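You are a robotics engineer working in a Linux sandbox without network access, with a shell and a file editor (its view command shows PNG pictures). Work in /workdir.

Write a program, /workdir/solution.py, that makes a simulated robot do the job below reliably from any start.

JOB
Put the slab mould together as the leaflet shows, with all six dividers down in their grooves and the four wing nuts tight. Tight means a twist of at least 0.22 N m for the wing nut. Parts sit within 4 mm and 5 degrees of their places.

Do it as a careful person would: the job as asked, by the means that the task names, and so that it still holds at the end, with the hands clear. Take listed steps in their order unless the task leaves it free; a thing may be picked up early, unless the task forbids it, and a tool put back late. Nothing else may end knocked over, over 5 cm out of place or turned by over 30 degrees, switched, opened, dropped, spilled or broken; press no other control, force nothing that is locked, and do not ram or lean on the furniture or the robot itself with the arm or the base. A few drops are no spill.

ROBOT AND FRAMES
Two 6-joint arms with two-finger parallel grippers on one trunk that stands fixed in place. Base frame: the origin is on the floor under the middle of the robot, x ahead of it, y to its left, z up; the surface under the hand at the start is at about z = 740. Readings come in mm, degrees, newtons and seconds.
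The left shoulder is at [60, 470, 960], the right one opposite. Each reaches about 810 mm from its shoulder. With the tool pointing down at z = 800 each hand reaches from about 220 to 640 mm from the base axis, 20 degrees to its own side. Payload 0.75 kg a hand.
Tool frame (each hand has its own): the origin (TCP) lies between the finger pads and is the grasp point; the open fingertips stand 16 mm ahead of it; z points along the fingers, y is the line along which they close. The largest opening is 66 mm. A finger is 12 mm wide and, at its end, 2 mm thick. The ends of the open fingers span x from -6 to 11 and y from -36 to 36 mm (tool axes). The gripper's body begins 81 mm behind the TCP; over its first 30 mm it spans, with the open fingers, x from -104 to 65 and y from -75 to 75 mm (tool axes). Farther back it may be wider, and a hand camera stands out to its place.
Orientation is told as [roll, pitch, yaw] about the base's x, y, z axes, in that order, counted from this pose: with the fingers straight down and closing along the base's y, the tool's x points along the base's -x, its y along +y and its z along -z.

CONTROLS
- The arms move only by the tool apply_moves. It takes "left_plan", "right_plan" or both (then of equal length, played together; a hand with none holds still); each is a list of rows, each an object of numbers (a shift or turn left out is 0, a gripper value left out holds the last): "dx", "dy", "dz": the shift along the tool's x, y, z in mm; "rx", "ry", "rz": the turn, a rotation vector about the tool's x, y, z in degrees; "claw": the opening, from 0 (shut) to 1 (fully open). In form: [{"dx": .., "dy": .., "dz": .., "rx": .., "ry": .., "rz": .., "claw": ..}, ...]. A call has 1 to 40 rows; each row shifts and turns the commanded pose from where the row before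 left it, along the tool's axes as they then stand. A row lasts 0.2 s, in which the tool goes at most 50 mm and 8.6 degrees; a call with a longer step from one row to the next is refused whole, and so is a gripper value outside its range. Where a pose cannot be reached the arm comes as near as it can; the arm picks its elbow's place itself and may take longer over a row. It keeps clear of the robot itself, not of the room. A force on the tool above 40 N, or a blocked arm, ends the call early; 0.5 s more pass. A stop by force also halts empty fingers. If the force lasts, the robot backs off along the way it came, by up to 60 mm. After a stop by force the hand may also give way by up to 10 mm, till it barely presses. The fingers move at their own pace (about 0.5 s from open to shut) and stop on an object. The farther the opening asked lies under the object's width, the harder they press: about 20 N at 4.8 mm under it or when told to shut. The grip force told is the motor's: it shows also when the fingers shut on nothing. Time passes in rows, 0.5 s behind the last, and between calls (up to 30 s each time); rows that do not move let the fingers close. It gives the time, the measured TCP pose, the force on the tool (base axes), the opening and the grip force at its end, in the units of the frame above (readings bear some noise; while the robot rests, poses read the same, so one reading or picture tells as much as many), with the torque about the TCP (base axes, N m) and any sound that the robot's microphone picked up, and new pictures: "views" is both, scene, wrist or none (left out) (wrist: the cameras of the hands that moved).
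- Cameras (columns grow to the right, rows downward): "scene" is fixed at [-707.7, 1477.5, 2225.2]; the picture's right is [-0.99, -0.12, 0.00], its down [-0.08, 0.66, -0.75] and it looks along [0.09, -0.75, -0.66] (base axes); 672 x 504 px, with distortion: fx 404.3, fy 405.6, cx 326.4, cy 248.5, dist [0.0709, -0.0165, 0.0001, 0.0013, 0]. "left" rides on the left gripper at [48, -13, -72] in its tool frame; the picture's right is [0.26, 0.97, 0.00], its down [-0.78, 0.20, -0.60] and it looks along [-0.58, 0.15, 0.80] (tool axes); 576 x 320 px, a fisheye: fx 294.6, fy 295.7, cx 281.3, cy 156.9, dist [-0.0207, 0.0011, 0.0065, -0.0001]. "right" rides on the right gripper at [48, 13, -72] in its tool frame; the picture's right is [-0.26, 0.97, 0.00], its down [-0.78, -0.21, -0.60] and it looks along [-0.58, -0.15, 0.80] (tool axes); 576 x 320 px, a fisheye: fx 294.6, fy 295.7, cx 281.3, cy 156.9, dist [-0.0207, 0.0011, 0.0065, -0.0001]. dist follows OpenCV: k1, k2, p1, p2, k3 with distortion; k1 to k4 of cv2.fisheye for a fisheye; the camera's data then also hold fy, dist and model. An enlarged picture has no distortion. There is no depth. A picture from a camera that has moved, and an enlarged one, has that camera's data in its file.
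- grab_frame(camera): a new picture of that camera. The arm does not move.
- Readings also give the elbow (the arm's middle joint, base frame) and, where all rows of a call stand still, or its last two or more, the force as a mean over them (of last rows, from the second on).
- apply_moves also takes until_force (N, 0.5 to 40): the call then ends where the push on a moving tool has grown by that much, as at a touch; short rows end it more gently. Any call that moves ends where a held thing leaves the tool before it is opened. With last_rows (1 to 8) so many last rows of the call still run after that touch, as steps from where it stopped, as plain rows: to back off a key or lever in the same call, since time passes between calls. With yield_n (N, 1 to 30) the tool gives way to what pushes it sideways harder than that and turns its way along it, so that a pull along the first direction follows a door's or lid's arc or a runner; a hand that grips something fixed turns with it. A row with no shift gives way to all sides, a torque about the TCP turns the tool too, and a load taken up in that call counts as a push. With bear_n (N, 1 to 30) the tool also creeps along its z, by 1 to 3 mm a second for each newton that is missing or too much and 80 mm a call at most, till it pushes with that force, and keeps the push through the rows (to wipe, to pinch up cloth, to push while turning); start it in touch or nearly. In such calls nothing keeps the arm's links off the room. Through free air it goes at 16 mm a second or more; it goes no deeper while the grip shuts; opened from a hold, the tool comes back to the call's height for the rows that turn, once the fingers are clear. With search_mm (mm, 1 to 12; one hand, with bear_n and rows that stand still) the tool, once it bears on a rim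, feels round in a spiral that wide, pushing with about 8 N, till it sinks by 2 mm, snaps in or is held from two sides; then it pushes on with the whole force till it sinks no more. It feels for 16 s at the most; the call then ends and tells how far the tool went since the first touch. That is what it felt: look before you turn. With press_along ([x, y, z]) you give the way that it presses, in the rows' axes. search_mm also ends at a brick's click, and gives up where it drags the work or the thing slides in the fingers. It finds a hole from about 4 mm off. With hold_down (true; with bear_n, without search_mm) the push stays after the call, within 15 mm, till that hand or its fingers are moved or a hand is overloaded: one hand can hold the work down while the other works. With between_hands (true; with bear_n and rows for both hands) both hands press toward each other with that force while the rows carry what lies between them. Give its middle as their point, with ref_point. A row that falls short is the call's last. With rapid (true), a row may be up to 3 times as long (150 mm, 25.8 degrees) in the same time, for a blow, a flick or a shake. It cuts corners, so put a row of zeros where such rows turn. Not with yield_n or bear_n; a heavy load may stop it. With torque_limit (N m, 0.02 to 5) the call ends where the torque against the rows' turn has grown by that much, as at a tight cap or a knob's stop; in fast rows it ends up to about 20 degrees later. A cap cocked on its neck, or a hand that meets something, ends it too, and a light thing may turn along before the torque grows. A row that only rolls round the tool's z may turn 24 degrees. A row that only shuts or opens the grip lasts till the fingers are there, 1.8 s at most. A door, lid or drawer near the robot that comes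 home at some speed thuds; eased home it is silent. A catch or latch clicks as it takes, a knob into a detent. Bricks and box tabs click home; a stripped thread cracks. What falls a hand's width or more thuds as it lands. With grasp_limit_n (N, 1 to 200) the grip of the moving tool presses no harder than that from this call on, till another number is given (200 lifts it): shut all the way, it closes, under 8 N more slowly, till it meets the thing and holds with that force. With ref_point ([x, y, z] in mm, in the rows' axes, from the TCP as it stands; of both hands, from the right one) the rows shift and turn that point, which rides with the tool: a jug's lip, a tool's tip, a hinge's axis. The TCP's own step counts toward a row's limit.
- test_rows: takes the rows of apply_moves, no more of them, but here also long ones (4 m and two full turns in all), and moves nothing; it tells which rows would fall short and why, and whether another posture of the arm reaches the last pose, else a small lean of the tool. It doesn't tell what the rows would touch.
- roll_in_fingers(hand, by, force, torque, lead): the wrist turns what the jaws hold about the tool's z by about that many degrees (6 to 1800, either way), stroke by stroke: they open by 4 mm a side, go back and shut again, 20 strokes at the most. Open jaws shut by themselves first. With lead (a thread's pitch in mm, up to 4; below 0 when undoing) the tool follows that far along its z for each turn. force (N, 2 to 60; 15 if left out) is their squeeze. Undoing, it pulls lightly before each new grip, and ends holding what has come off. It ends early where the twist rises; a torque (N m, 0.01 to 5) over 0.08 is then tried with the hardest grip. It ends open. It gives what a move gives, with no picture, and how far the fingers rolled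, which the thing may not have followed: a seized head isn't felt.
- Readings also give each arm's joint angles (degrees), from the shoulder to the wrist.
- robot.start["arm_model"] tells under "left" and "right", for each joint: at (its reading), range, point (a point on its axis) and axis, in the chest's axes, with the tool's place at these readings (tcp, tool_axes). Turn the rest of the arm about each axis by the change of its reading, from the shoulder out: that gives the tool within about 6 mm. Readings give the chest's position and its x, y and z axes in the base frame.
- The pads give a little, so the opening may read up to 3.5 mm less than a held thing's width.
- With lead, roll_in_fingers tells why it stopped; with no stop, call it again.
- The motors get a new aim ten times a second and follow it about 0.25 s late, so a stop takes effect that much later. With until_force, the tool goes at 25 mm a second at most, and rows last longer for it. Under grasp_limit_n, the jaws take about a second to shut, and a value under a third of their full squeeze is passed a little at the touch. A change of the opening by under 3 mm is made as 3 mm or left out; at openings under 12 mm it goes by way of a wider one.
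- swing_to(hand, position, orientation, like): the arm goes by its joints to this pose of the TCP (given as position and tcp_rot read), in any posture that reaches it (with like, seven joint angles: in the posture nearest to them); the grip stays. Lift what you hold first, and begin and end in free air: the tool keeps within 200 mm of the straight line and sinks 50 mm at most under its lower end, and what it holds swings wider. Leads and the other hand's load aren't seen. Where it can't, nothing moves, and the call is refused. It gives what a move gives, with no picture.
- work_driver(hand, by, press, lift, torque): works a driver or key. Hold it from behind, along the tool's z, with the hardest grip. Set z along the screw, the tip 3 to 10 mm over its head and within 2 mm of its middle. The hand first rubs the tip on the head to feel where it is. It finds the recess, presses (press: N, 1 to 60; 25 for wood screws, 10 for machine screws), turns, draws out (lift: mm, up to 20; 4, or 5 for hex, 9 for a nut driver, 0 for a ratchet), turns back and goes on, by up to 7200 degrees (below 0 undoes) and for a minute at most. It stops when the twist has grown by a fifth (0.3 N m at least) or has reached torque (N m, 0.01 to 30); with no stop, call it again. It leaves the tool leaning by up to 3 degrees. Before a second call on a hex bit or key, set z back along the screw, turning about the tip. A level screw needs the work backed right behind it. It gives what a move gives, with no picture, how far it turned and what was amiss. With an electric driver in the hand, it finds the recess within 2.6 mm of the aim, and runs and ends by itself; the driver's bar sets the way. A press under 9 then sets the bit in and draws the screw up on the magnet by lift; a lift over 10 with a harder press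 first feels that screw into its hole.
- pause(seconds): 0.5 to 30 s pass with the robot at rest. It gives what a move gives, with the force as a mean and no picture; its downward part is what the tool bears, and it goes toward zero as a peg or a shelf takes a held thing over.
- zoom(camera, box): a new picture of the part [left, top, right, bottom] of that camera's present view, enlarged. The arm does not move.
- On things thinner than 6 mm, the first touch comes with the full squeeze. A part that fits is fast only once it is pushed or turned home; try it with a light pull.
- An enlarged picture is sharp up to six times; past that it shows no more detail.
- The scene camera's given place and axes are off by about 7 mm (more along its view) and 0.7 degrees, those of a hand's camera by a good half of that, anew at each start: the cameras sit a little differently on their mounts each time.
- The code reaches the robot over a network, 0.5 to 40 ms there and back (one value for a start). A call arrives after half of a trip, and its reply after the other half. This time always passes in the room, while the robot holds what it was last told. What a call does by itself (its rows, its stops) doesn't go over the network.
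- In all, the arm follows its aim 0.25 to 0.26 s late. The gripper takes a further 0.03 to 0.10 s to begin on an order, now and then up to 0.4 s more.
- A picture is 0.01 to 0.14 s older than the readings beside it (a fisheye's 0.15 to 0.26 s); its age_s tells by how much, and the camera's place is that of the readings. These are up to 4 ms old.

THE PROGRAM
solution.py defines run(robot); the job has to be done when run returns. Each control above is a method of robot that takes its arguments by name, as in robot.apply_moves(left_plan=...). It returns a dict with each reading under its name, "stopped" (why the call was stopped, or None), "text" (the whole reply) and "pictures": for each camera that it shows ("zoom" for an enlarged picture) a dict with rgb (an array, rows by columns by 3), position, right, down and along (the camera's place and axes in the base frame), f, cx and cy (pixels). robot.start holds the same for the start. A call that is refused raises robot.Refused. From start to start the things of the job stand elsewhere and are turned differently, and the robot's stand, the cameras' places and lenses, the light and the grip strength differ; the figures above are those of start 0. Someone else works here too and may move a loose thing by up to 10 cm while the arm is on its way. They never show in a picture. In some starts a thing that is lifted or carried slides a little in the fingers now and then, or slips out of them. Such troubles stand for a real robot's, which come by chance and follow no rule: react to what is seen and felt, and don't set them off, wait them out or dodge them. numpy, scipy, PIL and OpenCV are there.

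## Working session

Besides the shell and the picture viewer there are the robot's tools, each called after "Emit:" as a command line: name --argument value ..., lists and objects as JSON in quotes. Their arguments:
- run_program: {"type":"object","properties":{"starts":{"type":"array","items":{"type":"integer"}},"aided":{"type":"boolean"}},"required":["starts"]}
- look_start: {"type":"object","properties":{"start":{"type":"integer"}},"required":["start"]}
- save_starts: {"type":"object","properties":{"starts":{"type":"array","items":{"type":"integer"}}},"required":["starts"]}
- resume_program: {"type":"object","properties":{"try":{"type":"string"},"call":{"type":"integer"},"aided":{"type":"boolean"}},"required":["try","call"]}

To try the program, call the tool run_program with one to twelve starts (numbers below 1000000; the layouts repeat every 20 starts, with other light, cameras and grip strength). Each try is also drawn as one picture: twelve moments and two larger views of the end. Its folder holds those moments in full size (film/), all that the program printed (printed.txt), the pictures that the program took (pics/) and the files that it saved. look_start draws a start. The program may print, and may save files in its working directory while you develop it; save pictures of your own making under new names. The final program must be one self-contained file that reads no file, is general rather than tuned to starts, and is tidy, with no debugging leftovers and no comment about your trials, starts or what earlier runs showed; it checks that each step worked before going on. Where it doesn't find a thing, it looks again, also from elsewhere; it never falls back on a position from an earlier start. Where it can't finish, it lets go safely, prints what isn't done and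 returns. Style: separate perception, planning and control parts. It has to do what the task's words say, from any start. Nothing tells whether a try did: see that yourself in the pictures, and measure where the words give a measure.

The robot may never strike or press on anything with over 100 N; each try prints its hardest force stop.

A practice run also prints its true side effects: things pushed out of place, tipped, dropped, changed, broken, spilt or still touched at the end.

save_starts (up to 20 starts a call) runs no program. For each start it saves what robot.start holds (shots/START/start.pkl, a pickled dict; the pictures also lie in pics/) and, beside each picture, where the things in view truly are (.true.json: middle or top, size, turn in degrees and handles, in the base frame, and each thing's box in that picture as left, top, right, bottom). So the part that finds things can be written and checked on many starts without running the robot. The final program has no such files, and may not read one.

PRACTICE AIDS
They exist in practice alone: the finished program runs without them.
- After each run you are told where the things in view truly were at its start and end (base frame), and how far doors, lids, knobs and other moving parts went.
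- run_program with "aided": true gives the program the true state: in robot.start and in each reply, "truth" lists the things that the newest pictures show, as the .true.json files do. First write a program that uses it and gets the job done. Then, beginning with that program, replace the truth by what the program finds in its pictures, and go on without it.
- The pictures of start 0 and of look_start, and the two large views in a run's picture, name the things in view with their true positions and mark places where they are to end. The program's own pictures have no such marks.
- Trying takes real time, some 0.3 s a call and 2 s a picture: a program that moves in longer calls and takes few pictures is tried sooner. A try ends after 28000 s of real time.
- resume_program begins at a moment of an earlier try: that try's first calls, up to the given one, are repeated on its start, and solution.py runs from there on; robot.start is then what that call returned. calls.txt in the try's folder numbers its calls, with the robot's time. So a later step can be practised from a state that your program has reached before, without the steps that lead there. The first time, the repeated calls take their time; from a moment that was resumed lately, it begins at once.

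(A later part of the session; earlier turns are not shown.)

View /tmp/m1.jpg

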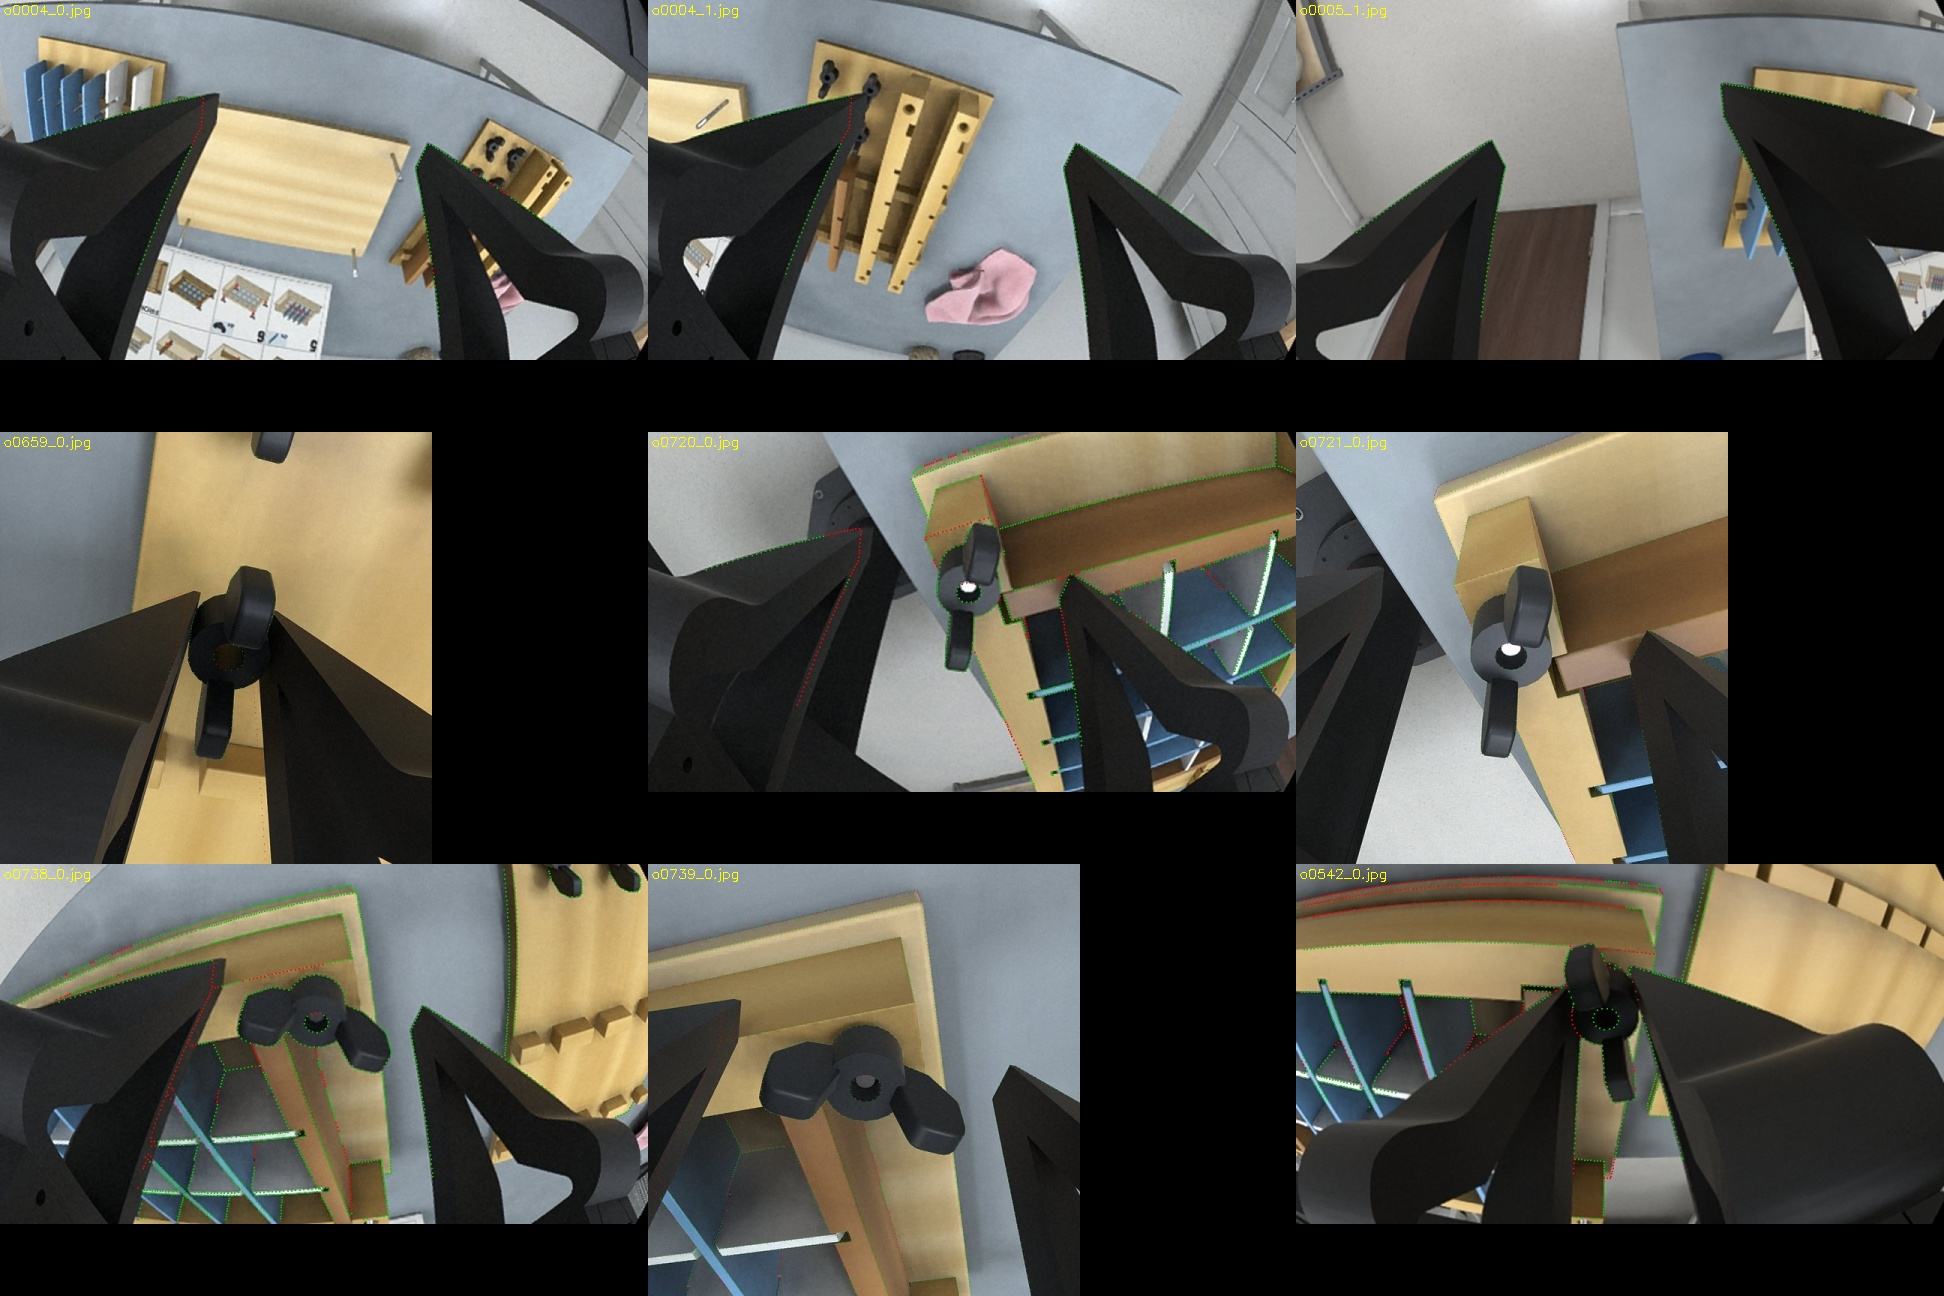

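```bash
cd /workdir; wc -l src/*; cat src/f_find.py
```

```text
   126 src/a_common.py
   238 src/b_shapes.py
    97 src/c_arm.py
   177 src/d_belief.py
   227 src/e_vision.py
   138 src/f_find.py
   125 src/g_nuts.py
   122 src/h_plates.py
   162 src/k_plan.py
   256 src/l_grips.py
   117 src/l_haul.py
   148 src/l_nuts.py
   170 src/m_drive.py
   177 src/n_hands.py
    45 src/p_haul.py
   240 src/q_plates.py
   262 src/r_nuts.py
   349 src/z_job.py
  3176 total
# ----------------------------------------------------------------------------
# Perception: finding things whose place is not known
# ----------------------------------------------------------------------------

WORK_LOW, WORK_HIGH = np.array([120.0, -700.0]), np.array([900.0, 900.0])


def ramp(value, zero, one):
    return np.clip((value - zero) / (one - zero), 0, 1)


def work_grid(height, pitch):
    """Points at one height all over the table. Rows run along x."""
    x, y = np.meshgrid(*(np.arange(a, b, pitch) for a, b in zip(WORK_LOW, WORK_HIGH)), indexing="ij")
    return np.stack([x, y, np.full_like(x, height)], -1)


def finger_mask(belief, view):
    """True where the camera's own fingers fill the picture."""
    hand, mask = view.camera.split()[0], np.zeros(view.rgb.shape[:2], np.uint8)
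    back = inv(belief.bodies[view.camera].local)
    for sign in (-1, 1):
        points = np.r_[FINGER_POINTS, [(x, y, -70) for x in (-30, 0, 30) for y in (5, 45)]]
        pixels = view.project(apply(back, (points + (0, belief.gap[hand] / 2, 0)) * (1, sign, 1)))
        cv2.fillConvexPoly(mask, cv2.convexHull(np.clip(pixels, -9999, 9999).astype(np.int32)), 1)
    return cv2.dilate(mask, np.ones((9, 9), np.uint8)) > 0


class Plan:
    """A view redrawn on a grid as seen from straight above, its tones counted from the table's."""

    def __init__(self, belief, view, height, pitch):
        self.pitch, self.points = pitch, work_grid(height, pitch)
        x, y = self.points[..., 0], self.points[..., 1]
        local = apply(inv(belief.pose(view.camera)), self.points)
        pixels = view.project(local)
        hidden = view.read(pixels, finger_mask(belief, view).astype(np.float32)) > 0.1
        self.valid = view.inside(pixels) & (local[..., 2] > 0.45 * norm(local)) & ~hidden
        self.tones = view.read(pixels, cv2.GaussianBlur(view.tones, (0, 0), max(pitch / 4, 0.6)))
        self.tones -= self.table_tone(self.tones[self.valid & (x > 330) & (x < 720) & (np.abs(y - 130) < 560)])

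    @staticmethod
    def table_tone(samples):
        """The commonest tone that is about grey."""
        samples = samples[(np.abs(samples[:, 2] - 0.05) < 0.25) & (np.abs(samples[:, 1] + 0.05) < 0.2)][::7]
        if len(samples) < 20:
            return TABLE_TONE
        trials = samples[::len(samples) // 100 + 1]
        near = norm((samples - trials[:, None]) / (0.25, 0.06, 0.06)) < 1
        return np.median(samples[near[near.sum(1).argmax()]], 0)

    def wood(self):
        return ramp(self.tones[..., 2], -0.08, -0.2)

    def blue(self):
        return ramp(self.tones[..., 2], 0.07, 0.18)


def board_candidates(plan, kind, count):
    """The likeliest poses, up to a half turn, of the base or a holder: wood inside an outline and none around."""
    half = MESHES[kind].high[:2]
    wood = plan.wood()
    inner = ndimage.grey_closing(np.maximum(wood, plan.blue()), 5)
    inner, outer = (np.float32(np.where(plan.valid, image, unseen)) for image, unseen in ((inner, 0.55), (wood, 0.4)))
    span = np.arange(-42, 43) * plan.pitch
    grid = np.stack(np.meshgrid(span, span, indexing="ij"), -1)
    yaws, scores = np.arange(0, 180, 4), []
    for yaw in yaws:
        beyond = (np.abs(grid @ rot_z(yaw)[:2, :2]) - half).max(-1)
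        masks = [np.float32(mask / mask.sum()) for mask in (beyond < 0, (beyond < 0) & (beyond > -22),
                                                            (beyond > 3) & (beyond < 22))]
        scores.append(cv2.filter2D(inner, -1, masks[0] + masks[1]) - cv2.filter2D(outer, -1, 1.4 * masks[2]))
    best, turn = np.max(scores, 0), np.argmax(scores, 0)
    peaks = np.argwhere((best == ndimage.maximum_filter(best, 13)) & (best > 0.7))
    peaks = sorted(map(tuple, peaks), key=lambda peak: -best[peak])[:count]
    return [planar(*plan.points[peak][:2], TABLE_Z, yaws[turn[peak]]) for peak in peaks]


def family(belief, name):
    """A body and all that rides with it."""
    return [name] + [member for child in belief.children(name) for member in family(belief, child)]


def showing(fit, names):
    """How many edge points of these bodies are in view, and the share of them that is found."""
    counts = np.array([fit.seen.get(name, (0, 0.0)) for name in names])
    return counts[:, 0].sum(), counts[:, 0] @ counts[:, 1] / max(counts[:, 0].sum(), 1)


def amiss(fit, board):
    """Whether much of a board should be in view and little of it is. Each false alarm raises the bar."""
    count, share = showing(fit, family(fit.belief, board))
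    return count > 60 * 2 ** fit.belief.false_alarms.count(board) and share < 0.3


def find_mount(belief, hand, views):
    """How a camera sits on its hand: the fit, on a copy of the belief, that best meets the fingers' outlines."""
    camera, fingers, fits = hand + " camera", [hand + " finger+", hand + " finger-"], []
    for offset in ((0, 0, 0), *itertools.product((-3, 3), (-3, 3), (-7, 7))):
        twin = belief.copy()
        twin.put(camera, "camera", hand, belief.bodies[camera].local @ shift(*offset), MOUNT_SPREAD)
        fits.append(Fit(twin, views, fingers))
    return max(fits, key=lambda fit: sum(showing(fit, [finger])[1] for finger in fingers))


def find_board(belief, view, kind):
    """Search a view for the base or a holder with its contents: the best fit, on a copy of the belief, or None."""
    plan, trials = Plan(belief, view, TABLE_Z + 16, 5.0), []
    others = [belief.pose(name) for name in SLOTS if name != kind and name in belief.visible()]
    for T in board_candidates(plan, kind, 3 + len(others)):
        if any(norm((T - other)[:2, 3]) < 190 for other in others):
            continue
        turns = range(0, 360, 90 if kind == "divider holder" else 180)
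        if kind == "base":
            turns = [180 * round(wrap(yaw_of(belief.pose(kind)) - yaw_of(T)) / 180) if kind in belief.bodies else 0]
        for turn in turns:
            twin = belief.copy()
            twin.put_as_seen(kind, kind, T @ rot_z(turn), view.camera, (9, 9, 0, 0, 0, 3))
            for index, (part, x, y) in enumerate(SLOTS[kind]):
                name = f"{part} #{index}"
                if name not in belief.bodies or belief.bodies[name].parent == kind:
                    twin.put(name, part, kind, shift(x, y, HOLDER_FLOOR), (0.8, 0.5, 0, 0.6, 0, 0.25))
            fit = Fit(twin, [view], family(twin, kind), tries=150)
            count, share = showing(fit, family(twin, kind))
            if count > 50 and share > 0.55:
                trials.append((share - 0.002 * fit.surprise, fit))
    return max(trials, key=lambda trial: trial[0], default=(0, None))[1]


def table_front(belief, view):
    """The x of the table's near edge: the first step in tone on the way from the base towards the robot."""
    plan = Plan(belief, view, TABLE_Z, 3.0)
    bare = plan.valid & ~ndimage.binary_dilation(plan.tones[..., 2] < -0.3, iterations=4)
    bare &= np.abs(plan.points[..., 1] - 150) < 400
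    bare, xs = bare[3:] & bare[:-3], plan.points[1:-2, 0, 0] + 1.5
    step = ndimage.maximum_filter1d(norm((plan.tones[3:] - plan.tones[:-3]) / (0.2, 0.06, 0.06)), 3, axis=0)
    edge = ((bare & (step > 1)).sum(1) > 0.55 * bare.sum(1) + 10) & (xs < belief.pose("base")[0, 3] - 130)
    return max(xs[edge].max(initial=0) - 6, ROBOT_FRONT + 9)
```

```bash
cd /workdir; cat src/e_vision.py
```

```text
# ----------------------------------------------------------------------------
# Perception: fitting the meshes' edges to pictures
# ----------------------------------------------------------------------------

TABLE_TONE = tones(MATERIALS["table"][0])


def camera_pose(picture):
    u, _, vt = np.linalg.svd(np.c_[picture["right"], picture["down"], picture["along"]])
    T = shift(*picture["position"])
    T[:3, :3] = u @ vt
    return T


class View:
    """A picture with its lens."""

    def __init__(self, picture, camera):
        self.camera = camera + " camera"
        self.rgb = np.asarray(picture["rgb"])
        self.size = np.array(self.rgb.shape[1::-1])
        self.focal = np.array([picture["f"], picture.get("fy", picture["f"])])
        self.centre = np.array([picture["cx"], picture["cy"]])
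        self.model, self.dist = picture.get("model"), picture.get("dist")
        self.level = max(np.percentile(self.rgb[::4, ::4, 1], 75), 4.0)
        self.tones = tones(self.rgb, max(0.08 * self.level, 4.0))

    def project(self, points):
        """Pixels of points that are given in the camera's frame."""
        xy, z, k = points[..., :2], points[..., 2:], self.dist
        if self.model == "fisheye":
            r = norm(xy)[..., None] + 1e-9
            t = np.minimum(np.arctan2(r, z), 1.5)
            flat = xy / r * t * (1 + t ** 2 * (k[0] + t ** 2 * (k[1] + t ** 2 * (k[2] + t ** 2 * k[3]))))
        else:
            flat = xy / np.maximum(z, 1e-3)
            if k is not None:
                r2 = np.minimum((flat ** 2).sum(-1, keepdims=True), 2.0)
                x, y = flat[..., :1], flat[..., 1:]
                flat = flat * (1 + r2 * (k[0] + r2 * (k[1] + r2 * k[4]))) + np.concatenate(
                    [2 * k[2] * x * y + k[3] * (r2 + 2 * x * x), k[2] * (r2 + 2 * y * y) + 2 * k[3] * x * y], -1)
        return flat * self.focal + self.centre

    def inside(self, pixels, border=2):
        return ((pixels > border) & (pixels < self.size - 1 - border)).all(-1)

    def read(self, pixels, image=None):
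        """The picture's tones at these pixels (rows by columns by 2)."""
        return cv2.remap(self.tones if image is None else image, pixels.astype(np.float32), None,
                         cv2.INTER_LINEAR, borderMode=cv2.BORDER_REPLICATE)


def cast(origin, rays, placed):
    """Distance to, expected tone of and index of the first of the placed (mesh, pose) on each ray."""
    depth = np.full(len(rays), 1e5)
    tone = np.tile(TABLE_TONE, (len(rays), 1))
    owner = np.full(len(rays), -1)
    for index, (mesh, T) in enumerate(placed):
        eye, local = (origin - T[:3, 3]) @ T[:3, :3], rays @ T[:3, :3]
        with np.errstate(divide="ignore", invalid="ignore"):
            t0, t1 = (mesh.low - eye) / local, (mesh.high - eye) / local
        enter, leave = np.minimum(t0, t1).max(1), np.maximum(t0, t1).min(1)
        near = np.flatnonzero((enter <= leave) & (leave > 0) & (enter < depth))
        facing = np.flatnonzero(((mesh.tris[:, 0] - eye) * mesh.normals).sum(1) < -1e-6)
        if not len(near) or not len(facing):
            continue
        tris, normals, local = mesh.tris[facing] - eye, mesh.normals[facing], local[near]
        hit = np.ones((len(near), len(facing)), bool)
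        for k in range(3):
            hit &= local @ np.cross(tris[:, k], tris[:, (k + 1) % 3]).T <= 0
        distance = np.where(hit, (tris[:, 0] * normals).sum(1) / np.minimum(local @ normals.T, -1e-9), 1e6)
        first = distance.argmin(1)
        distance = distance[np.arange(len(near)), first]
        nearer = distance < depth[near]
        near, first = near[nearer], facing[first[nearer]]
        depth[near], owner[near] = distance[nearer], index
        tone[near] = mesh.tri_look[first, :3]
        tone[near, 0] -= mesh.tri_look[first, 3] * (1 - np.clip(mesh.normals[first] @ T[2, :3], 0, 1))
    return depth, tone, owner


class Edges:
    """Points on the edges that a view should show, with the contrast expected across each."""

    def __init__(self, view, frames, meshes, sought, spacing):
        camera, camera_twist = frames[view.camera]
        back, origin = inv(camera), camera[:3, 3]
        rows = [np.zeros((0, 9))]
        for index, name in enumerate(meshes):
            if name not in sought:
                continue
            T, s = back @ frames[name][0], meshes[name].samples
            sight = s[:, :3] - inv(T)[:3, 3]
            s = s[np.minimum((sight * s[:, 6:9]).sum(1), (sight * s[:, 9:12]).sum(1)) < 0]
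            points, along = apply(T, s[:, :3]), s[:, 3:6] @ T[:3, :3].T
            pixels = view.project(points)
            pitch = norm(view.project(points + 0.1 * along) - pixels) * 10 + 1e-6
            every = 2.0 ** np.clip(np.round(np.log2(spacing / pitch)), 0, 6)
            keep = view.inside(pixels, 4) & (points[:, 2] > 15) & (s[:, 14] % every == 0) & (pitch > 0.15)
            rows.append(np.c_[points, along, s[:, 12], index * 1000 + s[:, 13], np.full(len(s), index)][keep])
        rows = np.concatenate(rows)
        points = rows[:, :3]
        pixels = view.project(points)
        slope = np.stack([view.project(points + d) - pixels for d in 0.01 * np.eye(3)], -1) * 100
        tangent = unit(np.einsum("nij,nj->ni", slope, rows[:, 3:6]))
        normal = np.c_[-tangent[:, 1], tangent[:, 0]]
        gradient = np.einsum("ni,nij->nj", normal, slope) @ camera[:3, :3].T
        world = apply(camera, points)
        pixel_step = gradient / (gradient ** 2).sum(1, keepdims=True)
        rays = unit(world - origin + np.array([-2.2, -0.15, 0.15, 2.2])[:, None, None] * pixel_step)
        placed = [(mesh, frames[name][0]) for name, mesh in meshes.items()]
        depth, tone, owner = cast(origin, rays.reshape(-1, 3), placed)
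        depth, tone, owner = depth.reshape(4, -1), tone.reshape(4, -1, 3), owner.reshape(4, -1)
        contrast = tone[2] - tone[1]
        keep = ((depth[1:3].max(0) > norm(world - origin) - 0.6) & (owner[1:3] == rows[:, 8]).any(0)
                & (norm(contrast) > 0.13) & (norm(tone[0] - tone[1]) < 0.12) & (norm(tone[3] - tone[2]) < 0.12))
        names = np.array(list(meshes))
        self.view, self.name, self.edge = view, names[rows[keep, 8].astype(int)], rows[keep, 7].astype(int)
        self.pixels, self.normal, self.tangent = pixels[keep], normal[keep], tangent[keep]
        self.world, self.contrast, self.scale = world[keep], contrast[keep], norm(gradient[keep])
        self.blur = rows[keep, 6] * self.scale
        screw = np.c_[gradient, np.cross(world, gradient)][keep]
        self.jacobian = np.zeros((len(screw), camera_twist.shape[1]))
        for name in set(self.name):
            self.jacobian[self.name == name] = screw[self.name == name] @ (frames[name][1] - camera_twist)

    def peaks(self, reach, count):
        """Offsets along the normals, and strengths, of the best edges of the expected kind."""
        if not len(self.pixels):
            return np.zeros((0, count)), np.zeros((0, count))
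        steps = np.arange(-reach - 3, reach + 4)
        line = self.pixels[:, None] + steps[:, None] * self.normal[:, None]
        profile = sum(self.view.read(line + k * self.tangent[:, None]) for k in (-1.6, 0, 1.6)) / 3
        slope = ndimage.gaussian_filter1d(profile, 0.9, axis=1, order=1) * 3.0
        answer = np.einsum("nkc,nc->nk", slope, unit(self.contrast))
        before, here, after = answer[:, :-2], answer[:, 1:-1], answer[:, 2:]
        agreement = np.clip(here / (norm(slope[:, 1:-1]) + 1e-6), 0, 1)
        enough = 0.3 * norm(self.contrast)[:, None]
        strength = np.where((here > before) & (here >= after) & (here > 0.04) & self.view.inside(line[:, 1:-1]),
                            agreement ** 2 * here ** 2 / (here ** 2 + enough ** 2), 0)
        offset = steps[1:-1] + 0.5 * (after - before) / np.maximum(2 * here - before - after, 1e-6)
        best = np.argsort(-strength, 1)[:, :count]
        return np.take_along_axis(offset, best, 1).clip(-reach - 3, reach + 3), np.take_along_axis(strength, best, 1)

    def weights(self):
        """Points on one edge share its bias, so many of them count for little more than a few."""
        _, which, counts = np.unique(self.edge, return_inverse=True, return_counts=True)
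        return 1 / (0.4 ** 2 + counts[which] * (0.1 ** 2 + self.blur ** 2))


def pull(offsets, strengths, predicted, width):
    """Where the peaks within about a width draw each point, and how surely."""
    w = strengths * np.exp(-0.5 * ((offsets - predicted[..., None]) / width[..., None]) ** 2)
    total = w.sum(-1)
    return (w * offsets).sum(-1) / (total + 1e-9), total / (total + 0.15), w.max(-1)


def align(A, start, offsets, strengths, weights, blur, reach, tries):
    """Find z near zero (unit prior) so that A (z - start) meets the peaks. Gives z and the points' weights."""
    values, vectors = np.linalg.eigh(A.T @ A)
    basis = vectors[:, values > 4e-4]
    B, here = (A @ basis).astype(np.float32), A @ start
    offsets, strengths = (offsets + here[:, None]).astype(np.float32), strengths.astype(np.float32)
    size = basis.shape[1]
    z = np.random.default_rng(0).normal(size=(tries, size)) * np.linspace(0.3, 1.2, tries)[:, None]
    z[0] = start @ basis
    final = np.hypot(0.8, blur).astype(np.float32)
    width = max(reach / (5.0 if tries > 1 else 3.0), 1.0)
    for stage in range(14):
        widths = np.maximum(width, final)
        target, sure, best = pull(offsets, strengths, z @ B.T, widths)
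        if stage >= 3 and len(z) > 3:
            order = np.argsort(-(best.sum(1) - 0.5 * (z ** 2).sum(1)))[:max(3, len(z) * 2 // 3)]
            z, target, sure = z[order], target[order], sure[order]
        w = sure * weights / (1 + weights * 4 * (widths - final) ** 2)
        H = (w[:, None, :].astype(np.float32) * B.T) @ B + np.eye(size)
        z = np.linalg.solve(H, ((w * target) @ B)[..., None])[..., 0]
        width *= 0.75
    best = pull(offsets, strengths, z @ B.T, final)[2]
    k = np.argmax(best.sum(1) - 0.5 * (z ** 2).sum(1))
    return basis @ z[k], w[k], pull(offsets, strengths, B @ z[k], 1.5 * final)[2]


class Fit:
    """The change of the belief that best explains some views, and how well each body then shows."""

    def __init__(self, belief, views, sought=None, tries=60):
        self.belief = belief
        meshes = {name: belief.bodies[name].mesh for name in belief.visible()}
        sought = set(meshes if sought is None else sought)
        values, vectors = np.linalg.eigh(belief.cov)
        root = vectors[:, values > 1e-10] * np.sqrt(values[values > 1e-10])
        z = np.zeros(root.shape[1])
        self.step, self.cov, self.seen, self.surprise = root @ z, belief.cov, {}, 0.0
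        reach = None
        for stage in range(5):
            frames = {name: belief.frame(name, root @ z) for name in [*meshes, *(v.camera for v in views)]}
            self.edges = [Edges(view, frames, meshes, sought, 6.0 if stage else 9.0) for view in views]
            A = np.concatenate([e.jacobian for e in self.edges]) @ root
            if len(A) < 8:
                return
            wide = stage == 0 or reach > 12
            if stage == 0:
                reach = int(np.clip(2.5 * np.percentile(norm(A), 90), 5, 60))
            else:
                reach = max(4, reach // 3)
            offsets, strengths = (np.concatenate(x) for x in zip(*(e.peaks(reach, 3 + reach // 10)
                                                                   for e in self.edges)))
            found, w, match = align(A, z, offsets, strengths, np.concatenate([e.weights() for e in self.edges]),
                                    np.concatenate([e.blur for e in self.edges]), reach,
                                    tries if stage == 0 and reach > 5 else 1)
            moved, z = np.percentile(np.abs(A @ (found - z)), 95), found
            if moved < 1.0 and not wide:
                break
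        self.step, self.surprise = root @ z, z @ z
        self.cov = root @ np.linalg.solve(np.eye(len(z)) + (A.T * w) @ A, root.T)
        names = np.concatenate([e.name for e in self.edges])
        self.seen = {name: (int((names == name).sum()), float((match[names == name] > 0.25).mean()))
                     for name in set(names)}

    def commit(self, belief=None):
        """Make the change. belief: the one that is to follow, if the fit was made on a copy of it."""
        self.belief.commit(self.step, self.cov)
        if belief is not None:
            belief.adopt(self.belief)
```

```bash
cd /workdir; cat src/z_job.py
```

```text
# ----------------------------------------------------------------------------
# The job
# ----------------------------------------------------------------------------

SEARCH_SPOTS = [(470, 430), (460, -200), (480, 130), (450, -30), (470, 290), (450, -400), (470, 600), (600, 130)]
HOLDERS = ("wall holder", "divider holder")
ATTEMPTS = 8
NUTS = [f"nut #{k}" for k in range(len(STUDS))]
NUT_SEATS = {f"wing nut {k + 1}": STUDS[index] for k, index in enumerate((0, 3, 1, 2))}


class Job:
    def __init__(self, robot):
        self.belief = Belief(robot.start)
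        self.hands = Hands(robot, self.belief)
        self.filled, self.fastened, self.done = {}, {}, []
        self.vain_searches = self.failures_checked = 0

    def calibrate(self):
        """Measure the cameras' mounts on the fingers, seen against two backgrounds."""
        self.hands.park(*HANDS)
        for hand in HANDS:
            find_mount(self.belief, hand, [self.hands.lens[hand], self.hands.view(hand)]).commit(self.belief)

    def search(self, kind):
        """Find the base or a holder: where it was last, else all over the table."""
        belief, hands = self.belief, self.hands
        spots = SEARCH_SPOTS
        if kind in belief.bodies:
            spots = [belief.pose(kind)[:2, 3]] + sorted(spots, key=lambda spot: norm(belief.pose(kind)[:2, 3] - spot))
            belief.forget(kind)
        others = [belief.pose(name)[:2, 3] for name in SLOTS if name in belief.visible()]
        for spot in spots:
            if any(norm(other - spot) < 120 for other in others):
                continue
            for _ in range(3):
                point = np.array([*spot, TABLE_Z])
                fit = find_board(belief, hands.view_of(hands.nearer(point), point, 470), kind)
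                if fit is None:
                    break
                found = fit.belief.pose(kind)[:2, 3]
                if norm(found - spot) < 75:
                    fit.commit(belief)
                    return
                spot = found
        raise Trouble(f"the {kind} can't be found")

    def survey(self):
        """Find the things and the table's edge, and learn the arms' errors by looking from many postures.

        Till the base has tied the two arms together, each heeds only its own holder: a divider is easily
        taken for its neighbour.
        """
        belief, hands, fronts = self.belief, self.hands, []
        hands.park(*HANDS)
        for kind in HOLDERS:
            if kind not in belief.visible():
                self.search(kind)
        for hand in HANDS:
            holder = min(HOLDERS, key=lambda name: norm(belief.pose(name)[:3, 3] - belief.arms[hand].shoulder))
            point = belief.pose(holder)[:3, 3] - (50, 0, 0)
            for how in ((380,), (290, -75, (16, 8, 0, -8)), (290, 75, (-12, -4, 4, 12))):
                hands.see(hands.view_of(hand, point, *how), only=holder)
            hands.park(hand)
        if "base" not in belief.visible():
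            self.search("base")
        base = belief.pose("base")[:3, 3]
        for hand, only in ((hands.nearer(base), "base"), (OTHER[hands.nearer(base)], "base"), *zip(HANDS, [None] * 2)):
            point = base - (60, 0, 0) if only else (300, 0.43 * belief.arms[hand].shoulder[1], TABLE_Z)
            view = hands.view_of(hand, point, 400)
            hands.see(view, only=only)
            fronts.append(table_front(belief, view))
            hands.park(hand)
        belief.front = np.median(fronts)
        belief.back = apply(belief.pose("base"), MESHES["base"].tris.reshape(-1, 3))[:, 0].max() + 15

    def place_base(self):
        """Bring the base to where the hands reach all four studs from straight above."""
        for stage in range(6):
            path = plan_haul(self.belief, 6 + 3 * stage)
            if path is None:
                return
            path, grips = plan_stage(self.belief, path)
            if path is None:
                raise Trouble("no two studs of the base are within reach")
            haul(self.hands, path, grips)

    def search_plate(self, name):
        """Find a wall or a divider that has fallen or been moved."""
        belief, hands, kind, clues = self.belief, self.hands, self.belief.bodies[name].kind, []
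        last = np.r_[middle_of(belief, name)[:2], TABLE_Z + 20]
        for offset in ((0, 0, 0), (-100, 0, 0), (0, 130, 0), (0, -130, 0)):
            for how in ((-65, SLANT), (65, SLANT), (0, STEEP)):
                view = hands.view_of(hands.nearer(last + offset), last + offset, 390, *how)
                hands.see(view)
                clues.append(Clues(belief, view, kind))
            fit = find_plate(belief, view, name, clues, standing_places(belief, kind))
            if fit is not None:
                fit.commit(belief)
                if inspect_plate(hands, name):
                    return
                belief.forget(name)
        raise Trouble(f"the {name} can't be found")

    def spare_plates(self, kind):
        """The parts of a kind that are not in a seat yet; lost ones are searched for first."""
        names = [name for name, body in self.belief.bodies.items()
                 if body.kind == kind and name not in self.filled.values()]
        for name in names:
            if not self.belief.bodies[name].known:
                self.search_plate(name)
        return names

    def fetch_plate(self, names, seat):
        """Take one of these parts for a seat; one that has fallen goes first."""
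        fallen = [name for name in names if self.belief.bodies[name].parent not in HOLDERS]
        plan = fallen and plan_fetch(self.belief, fallen, seat) or plan_fetch(self.belief, names, seat)
        if plan is None:
            raise Trouble(f"no hand can take the {names[0]}")
        take_plate(self.hands, *plan)

    def hand_over(self, name, seat):
        belief, kind = self.belief, self.belief.bodies[name].kind
        hold = (0, belief.carrier(name), inv(belief.bodies[name].local))
        *_, grip, meeting = plan_pass(belief, kind, [hold], seating_holds(belief, Room(belief), kind, seat))
        if grip is None:
            raise Trouble(f"the {name} can't be handed over")
        pass_plate(self.hands, name, grip, meeting)

    def fill(self, seat):
        """Put a wall or a divider into its seat."""
        belief = self.belief

        def place():
            return seat_pose(belief, seat, self.filled)

        for _ in range(7):
            names = self.spare_plates(SEATS[seat][0])
            name = next((name for name in names if belief.carrier(name) or is_seated(belief, name, place())), None)
            if name is None:
                self.fetch_plate(names, place())
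            elif belief.carrier(name) is None:
                belief.attach(name, "base")
                self.filled[seat] = name
                return
            else:
                turn = seating_turn(belief, name, place())
                seating = Seating(self.hands, name, lambda: place() @ turn)
                if turn is not None and seating.insert():
                    seating.release()
                    self.filled[seat] = name
                    return
                self.hand_over(name, place())
        raise Trouble("no grip serves to seat the part")

    def loose_nuts(self):
        return [name for name in nuts_of(self.belief) if name not in self.fastened.values()]

    def search_nuts(self, wanted, places=None):
        """Look over the wall holder, then further and further around it, till so many loose nuts are known."""
        belief, hands = self.belief, self.hands
        holder = belief.pose("wall holder")
        around = np.array([(x, y, TABLE_Z) for x in (300, 480) for y in range(-400, 701, 180)])
        lost = [middle_of(belief, name) for name in NUTS if name in belief.bodies and not belief.bodies[name].known]
        points = [*(np.r_[point[:2], TABLE_Z] for point in lost),
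                  *apply(holder, [(-100, -45, 0), (40, -90, 0), (20, 90, 0)]),
                  *sorted(around, key=lambda point: norm(point - holder[:3, 3]))]
        if self.vain_searches >= 2 + len(self.fastened):
            places = 3
        for point, swerve in itertools.product(points[:places], (0, 60)):
            if len(self.loose_nuts()) >= wanted:
                return
            hand = hands.nearer(point)
            view = hands.view_of(hand, point, 320, swerve)
            hands.see(view)
            for spot in nut_candidates(belief, view, point)[:6]:
                names = [name for name in NUTS if name not in belief.visible()]
                if names and not behind_known_nut(belief, view, spot):
                    spot_nut(hands, hand, names[0], spot)
        self.vain_searches += places is None and len(self.loose_nuts()) < wanted

    def count_nuts(self):
        """Know where all loose nuts are. After a grip has failed, check each: one may have been moved into its way."""
        belief, hands = self.belief, self.hands
        if self.failures_checked < len(belief.failed_grips):
            self.failures_checked = len(belief.failed_grips)
            for name in self.loose_nuts():
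                if not nut_is_there(hands, name):
                    belief.forget(name)
        self.search_nuts(len(NUTS) - len(self.fastened))

    def fallen_nuts(self):
        return [name for name in self.loose_nuts() if tilt_of(self.belief.pose(name)) > 45]

    def hub_holds(self, name):
        """The ways (cost, hand, grip) in which the hands can take a nut by its hub, unless that keeps failing."""
        T = self.belief.pose(name)
        if name in self.fallen_nuts() or sum(failures_at(self.belief, T @ hub_grip(turn)) for turn in (0, 180)) > 2:
            return []
        holds = [(cost, hand, grip) for hand in HANDS
                 for cost, grip in [best_nut_grip(self.belief, name, hand, "hub", hub_grips())]]
        return [hold for hold in holds if hold[0] < np.inf]

    def right_nut(self, name):
        """Stand a nut up in a free spot, or lay it there so that this can be done next. False if it can't be had."""
        belief, hands = self.belief, self.hands
        inspect_nut(hands, name)
        if self.hub_holds(name):
            return True
        cost, hold, grip, hand = cheapest((*plan_righting(belief, name, hand), hand) for hand in HANDS)
        if cost == np.inf:
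            return False
        spots = free_spots(belief, hand, name)
        place = plan_release(belief, hand, name, hold, grip, spots)[1]
        take_nut(hands, hand, name, hold, grip)
        _, place = cheapest([plan_release(belief, hand, name, hold, inv(belief.bodies[name].local), spots),
                             (1e6, place @ grip @ belief.bodies[name].local)])
        set_nut_down(hands, hand, name, lambda: place)
        return True

    def gather_nuts(self):
        """Find the nuts, and take those that have rolled off the holder out of the base's way."""
        self.search_nuts(len(NUTS), 3)
        for name in self.fallen_nuts():
            _, y, z = apply(inv(self.belief.pose("wall holder")), middle_of(self.belief, name))
            if z < HOLDER_FLOOR + 6 and y < -0.3 * WALL_HOLDER[1]:
                self.right_nut(name)

    def stand_nuts_up(self):
        self.count_nuts()
        for _ in range(4):
            for name in self.fallen_nuts():
                self.right_nut(name)

    def fetch_nut(self, hand):
        """Get a nut into a hand by its hub, righting it and passing it on as needed."""
        belief, hands = self.belief, self.hands
        for _ in range(8):
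            self.count_nuts()
            holds = [(cost + 40 * (taker != hand), taker, name, grip)
                     for name in self.loose_nuts() for cost, taker, grip in self.hub_holds(name)]
            if not holds:
                if not any(self.right_nut(name) for name in self.loose_nuts()):
                    raise Trouble("no further nut can be found and reached")
                continue
            _, taker, name, grip = cheapest(holds)
            take_nut(hands, taker, name, "hub", grip)
            if taker == hand:
                return
            stage = plan_staging(belief, name)
            if stage is None:
                raise Trouble("no place to pass a nut on")
            heading = bearing(belief.arms[taker].shoulder, stage[:3, 3])
            local = inv(belief.pose("base")) @ stage @ rot_z(180 * (abs(wrap(yaw_of(stage) - heading)) > 90))
            set_nut_down(hands, taker, name, lambda: belief.pose("base") @ local)
        raise Trouble("no nut could be made ready")

    def fasten(self, stud):
        """Screw a nut down on a stud."""
        hands, hand = self.hands, screwing_hand(self.belief, stud)
        if stud not in self.fastened:
            self.fetch_nut(hand)
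            name = hands.load_of(hand)
            Screwing(hands, hand, name, stud).start()
            self.fastened[stud] = name
        Screwing(hands, hand, self.fastened[stud], stud).run_down()

    def lay_nuts_aside(self):
        """Put down a nut that a hand is left with."""
        belief = self.belief
        for hand in HANDS:
            name = self.hands.load_of(hand)
            if name in NUTS:
                spot, grip = free_spots(belief, hand, name)[0][1], inv(belief.bodies[name].local)
                T = tool_pose((0, 0, 0), bearing(belief.arms[hand].shoulder, spot)) @ inv(grip)
                T = shift(*spot - (*T[:2, 3], apply(T, NUT_POINTS)[:, 2].min())) @ T
                set_nut_down(self.hands, hand, name, lambda: T)

    def recover(self, trouble):
        """After a step that failed: get the hands out, and find what has been moved."""
        for hand in HANDS:
            self.hands.retreat(hand)
        if isinstance(trouble, Moved) and trouble.name in SLOTS:
            before = self.belief.pose(trouble.name)
            self.search(trouble.name)
            if np.abs(to_vector(inv(before) @ self.belief.pose(trouble.name))[[0, 1, 5]] / (12, 12, 4)).max() < 1:
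                self.belief.false_alarms.append(trouble.name)
        self.lay_nuts_aside()

    def review(self):
        """Look at the mould from two sides at once, and strike off what is not in its place."""
        belief, hands = self.belief, self.hands
        hands.park(*HANDS)
        middle = apply(belief.pose("base"), (0, 0, MOULD_TOP))
        for hand in HANDS:
            nudge_mould(belief, 3.0)
            hands.attend(hand, middle)
        for name in self.filled.values():
            belief.loosen(name, (0.5, 0.5, 1.2, 0.5, 0.5, 0.2), PLATE_MIDDLE)
        hands.see(*(hands.close_up(hand, middle, 190) for hand in HANDS))
        for seat, name in self.filled.items():
            if seat in self.done and not is_seated(belief, name, belief.pose("base") @ SEATS[seat][1], 4.0):
                self.done.remove(seat)

    def let_go(self):
        """Put down what the hands still hold, and take them away."""
        self.recover(None)
        for name in filter(None, map(self.hands.load_of, HANDS)):
            place = plan_rest(self.belief, name)
            if place is not None:
                leave_plate(self.hands, name, place)
        self.hands.park(*HANDS)

    def steps(self):
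        """The steps (label, method, arguments) in the leaflet's order."""
        return ([("calibration", self.calibrate, ()), ("survey", self.survey, ()),
                 ("gathering the nuts", self.gather_nuts, ()), ("placing the base", self.place_base, ())]
                + [(seat, self.fill, (seat,)) for seat in SEATS] + [("standing the nuts up", self.stand_nuts_up, ())]
                + [(label, self.fasten, (stud,)) for label, stud in NUT_SEATS.items()] + [("review", self.review, ())])

    def attempt(self, label, step, arguments=()):
        """Do a step, recovering from troubles and trying again. True if it is done."""
        trouble = None
        for _ in range(ATTEMPTS):
            try:
                if trouble is not None:
                    self.recover(trouble)
                step(*arguments)
                return True
            except Exception as new:
                trouble = new
                print(f"{label}: {trouble}")
        return False

    def work(self):
        for label, step, arguments in self.steps():
            if label in self.done:
                continue
            if self.attempt(label, step, arguments):
                self.done.append(label)
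            elif label in ("calibration", "survey", *SEATS) or not self.attempt("letting go", self.let_go):
                break
        self.attempt("letting go", self.let_go)
        missing = [label for label in (*SEATS, *NUT_SEATS) if label not in self.done]
        print("Not done: " + ", ".join(missing) if missing else "The mould is together and its nuts are tight.")


def run(robot):
    Job(robot).work()
```

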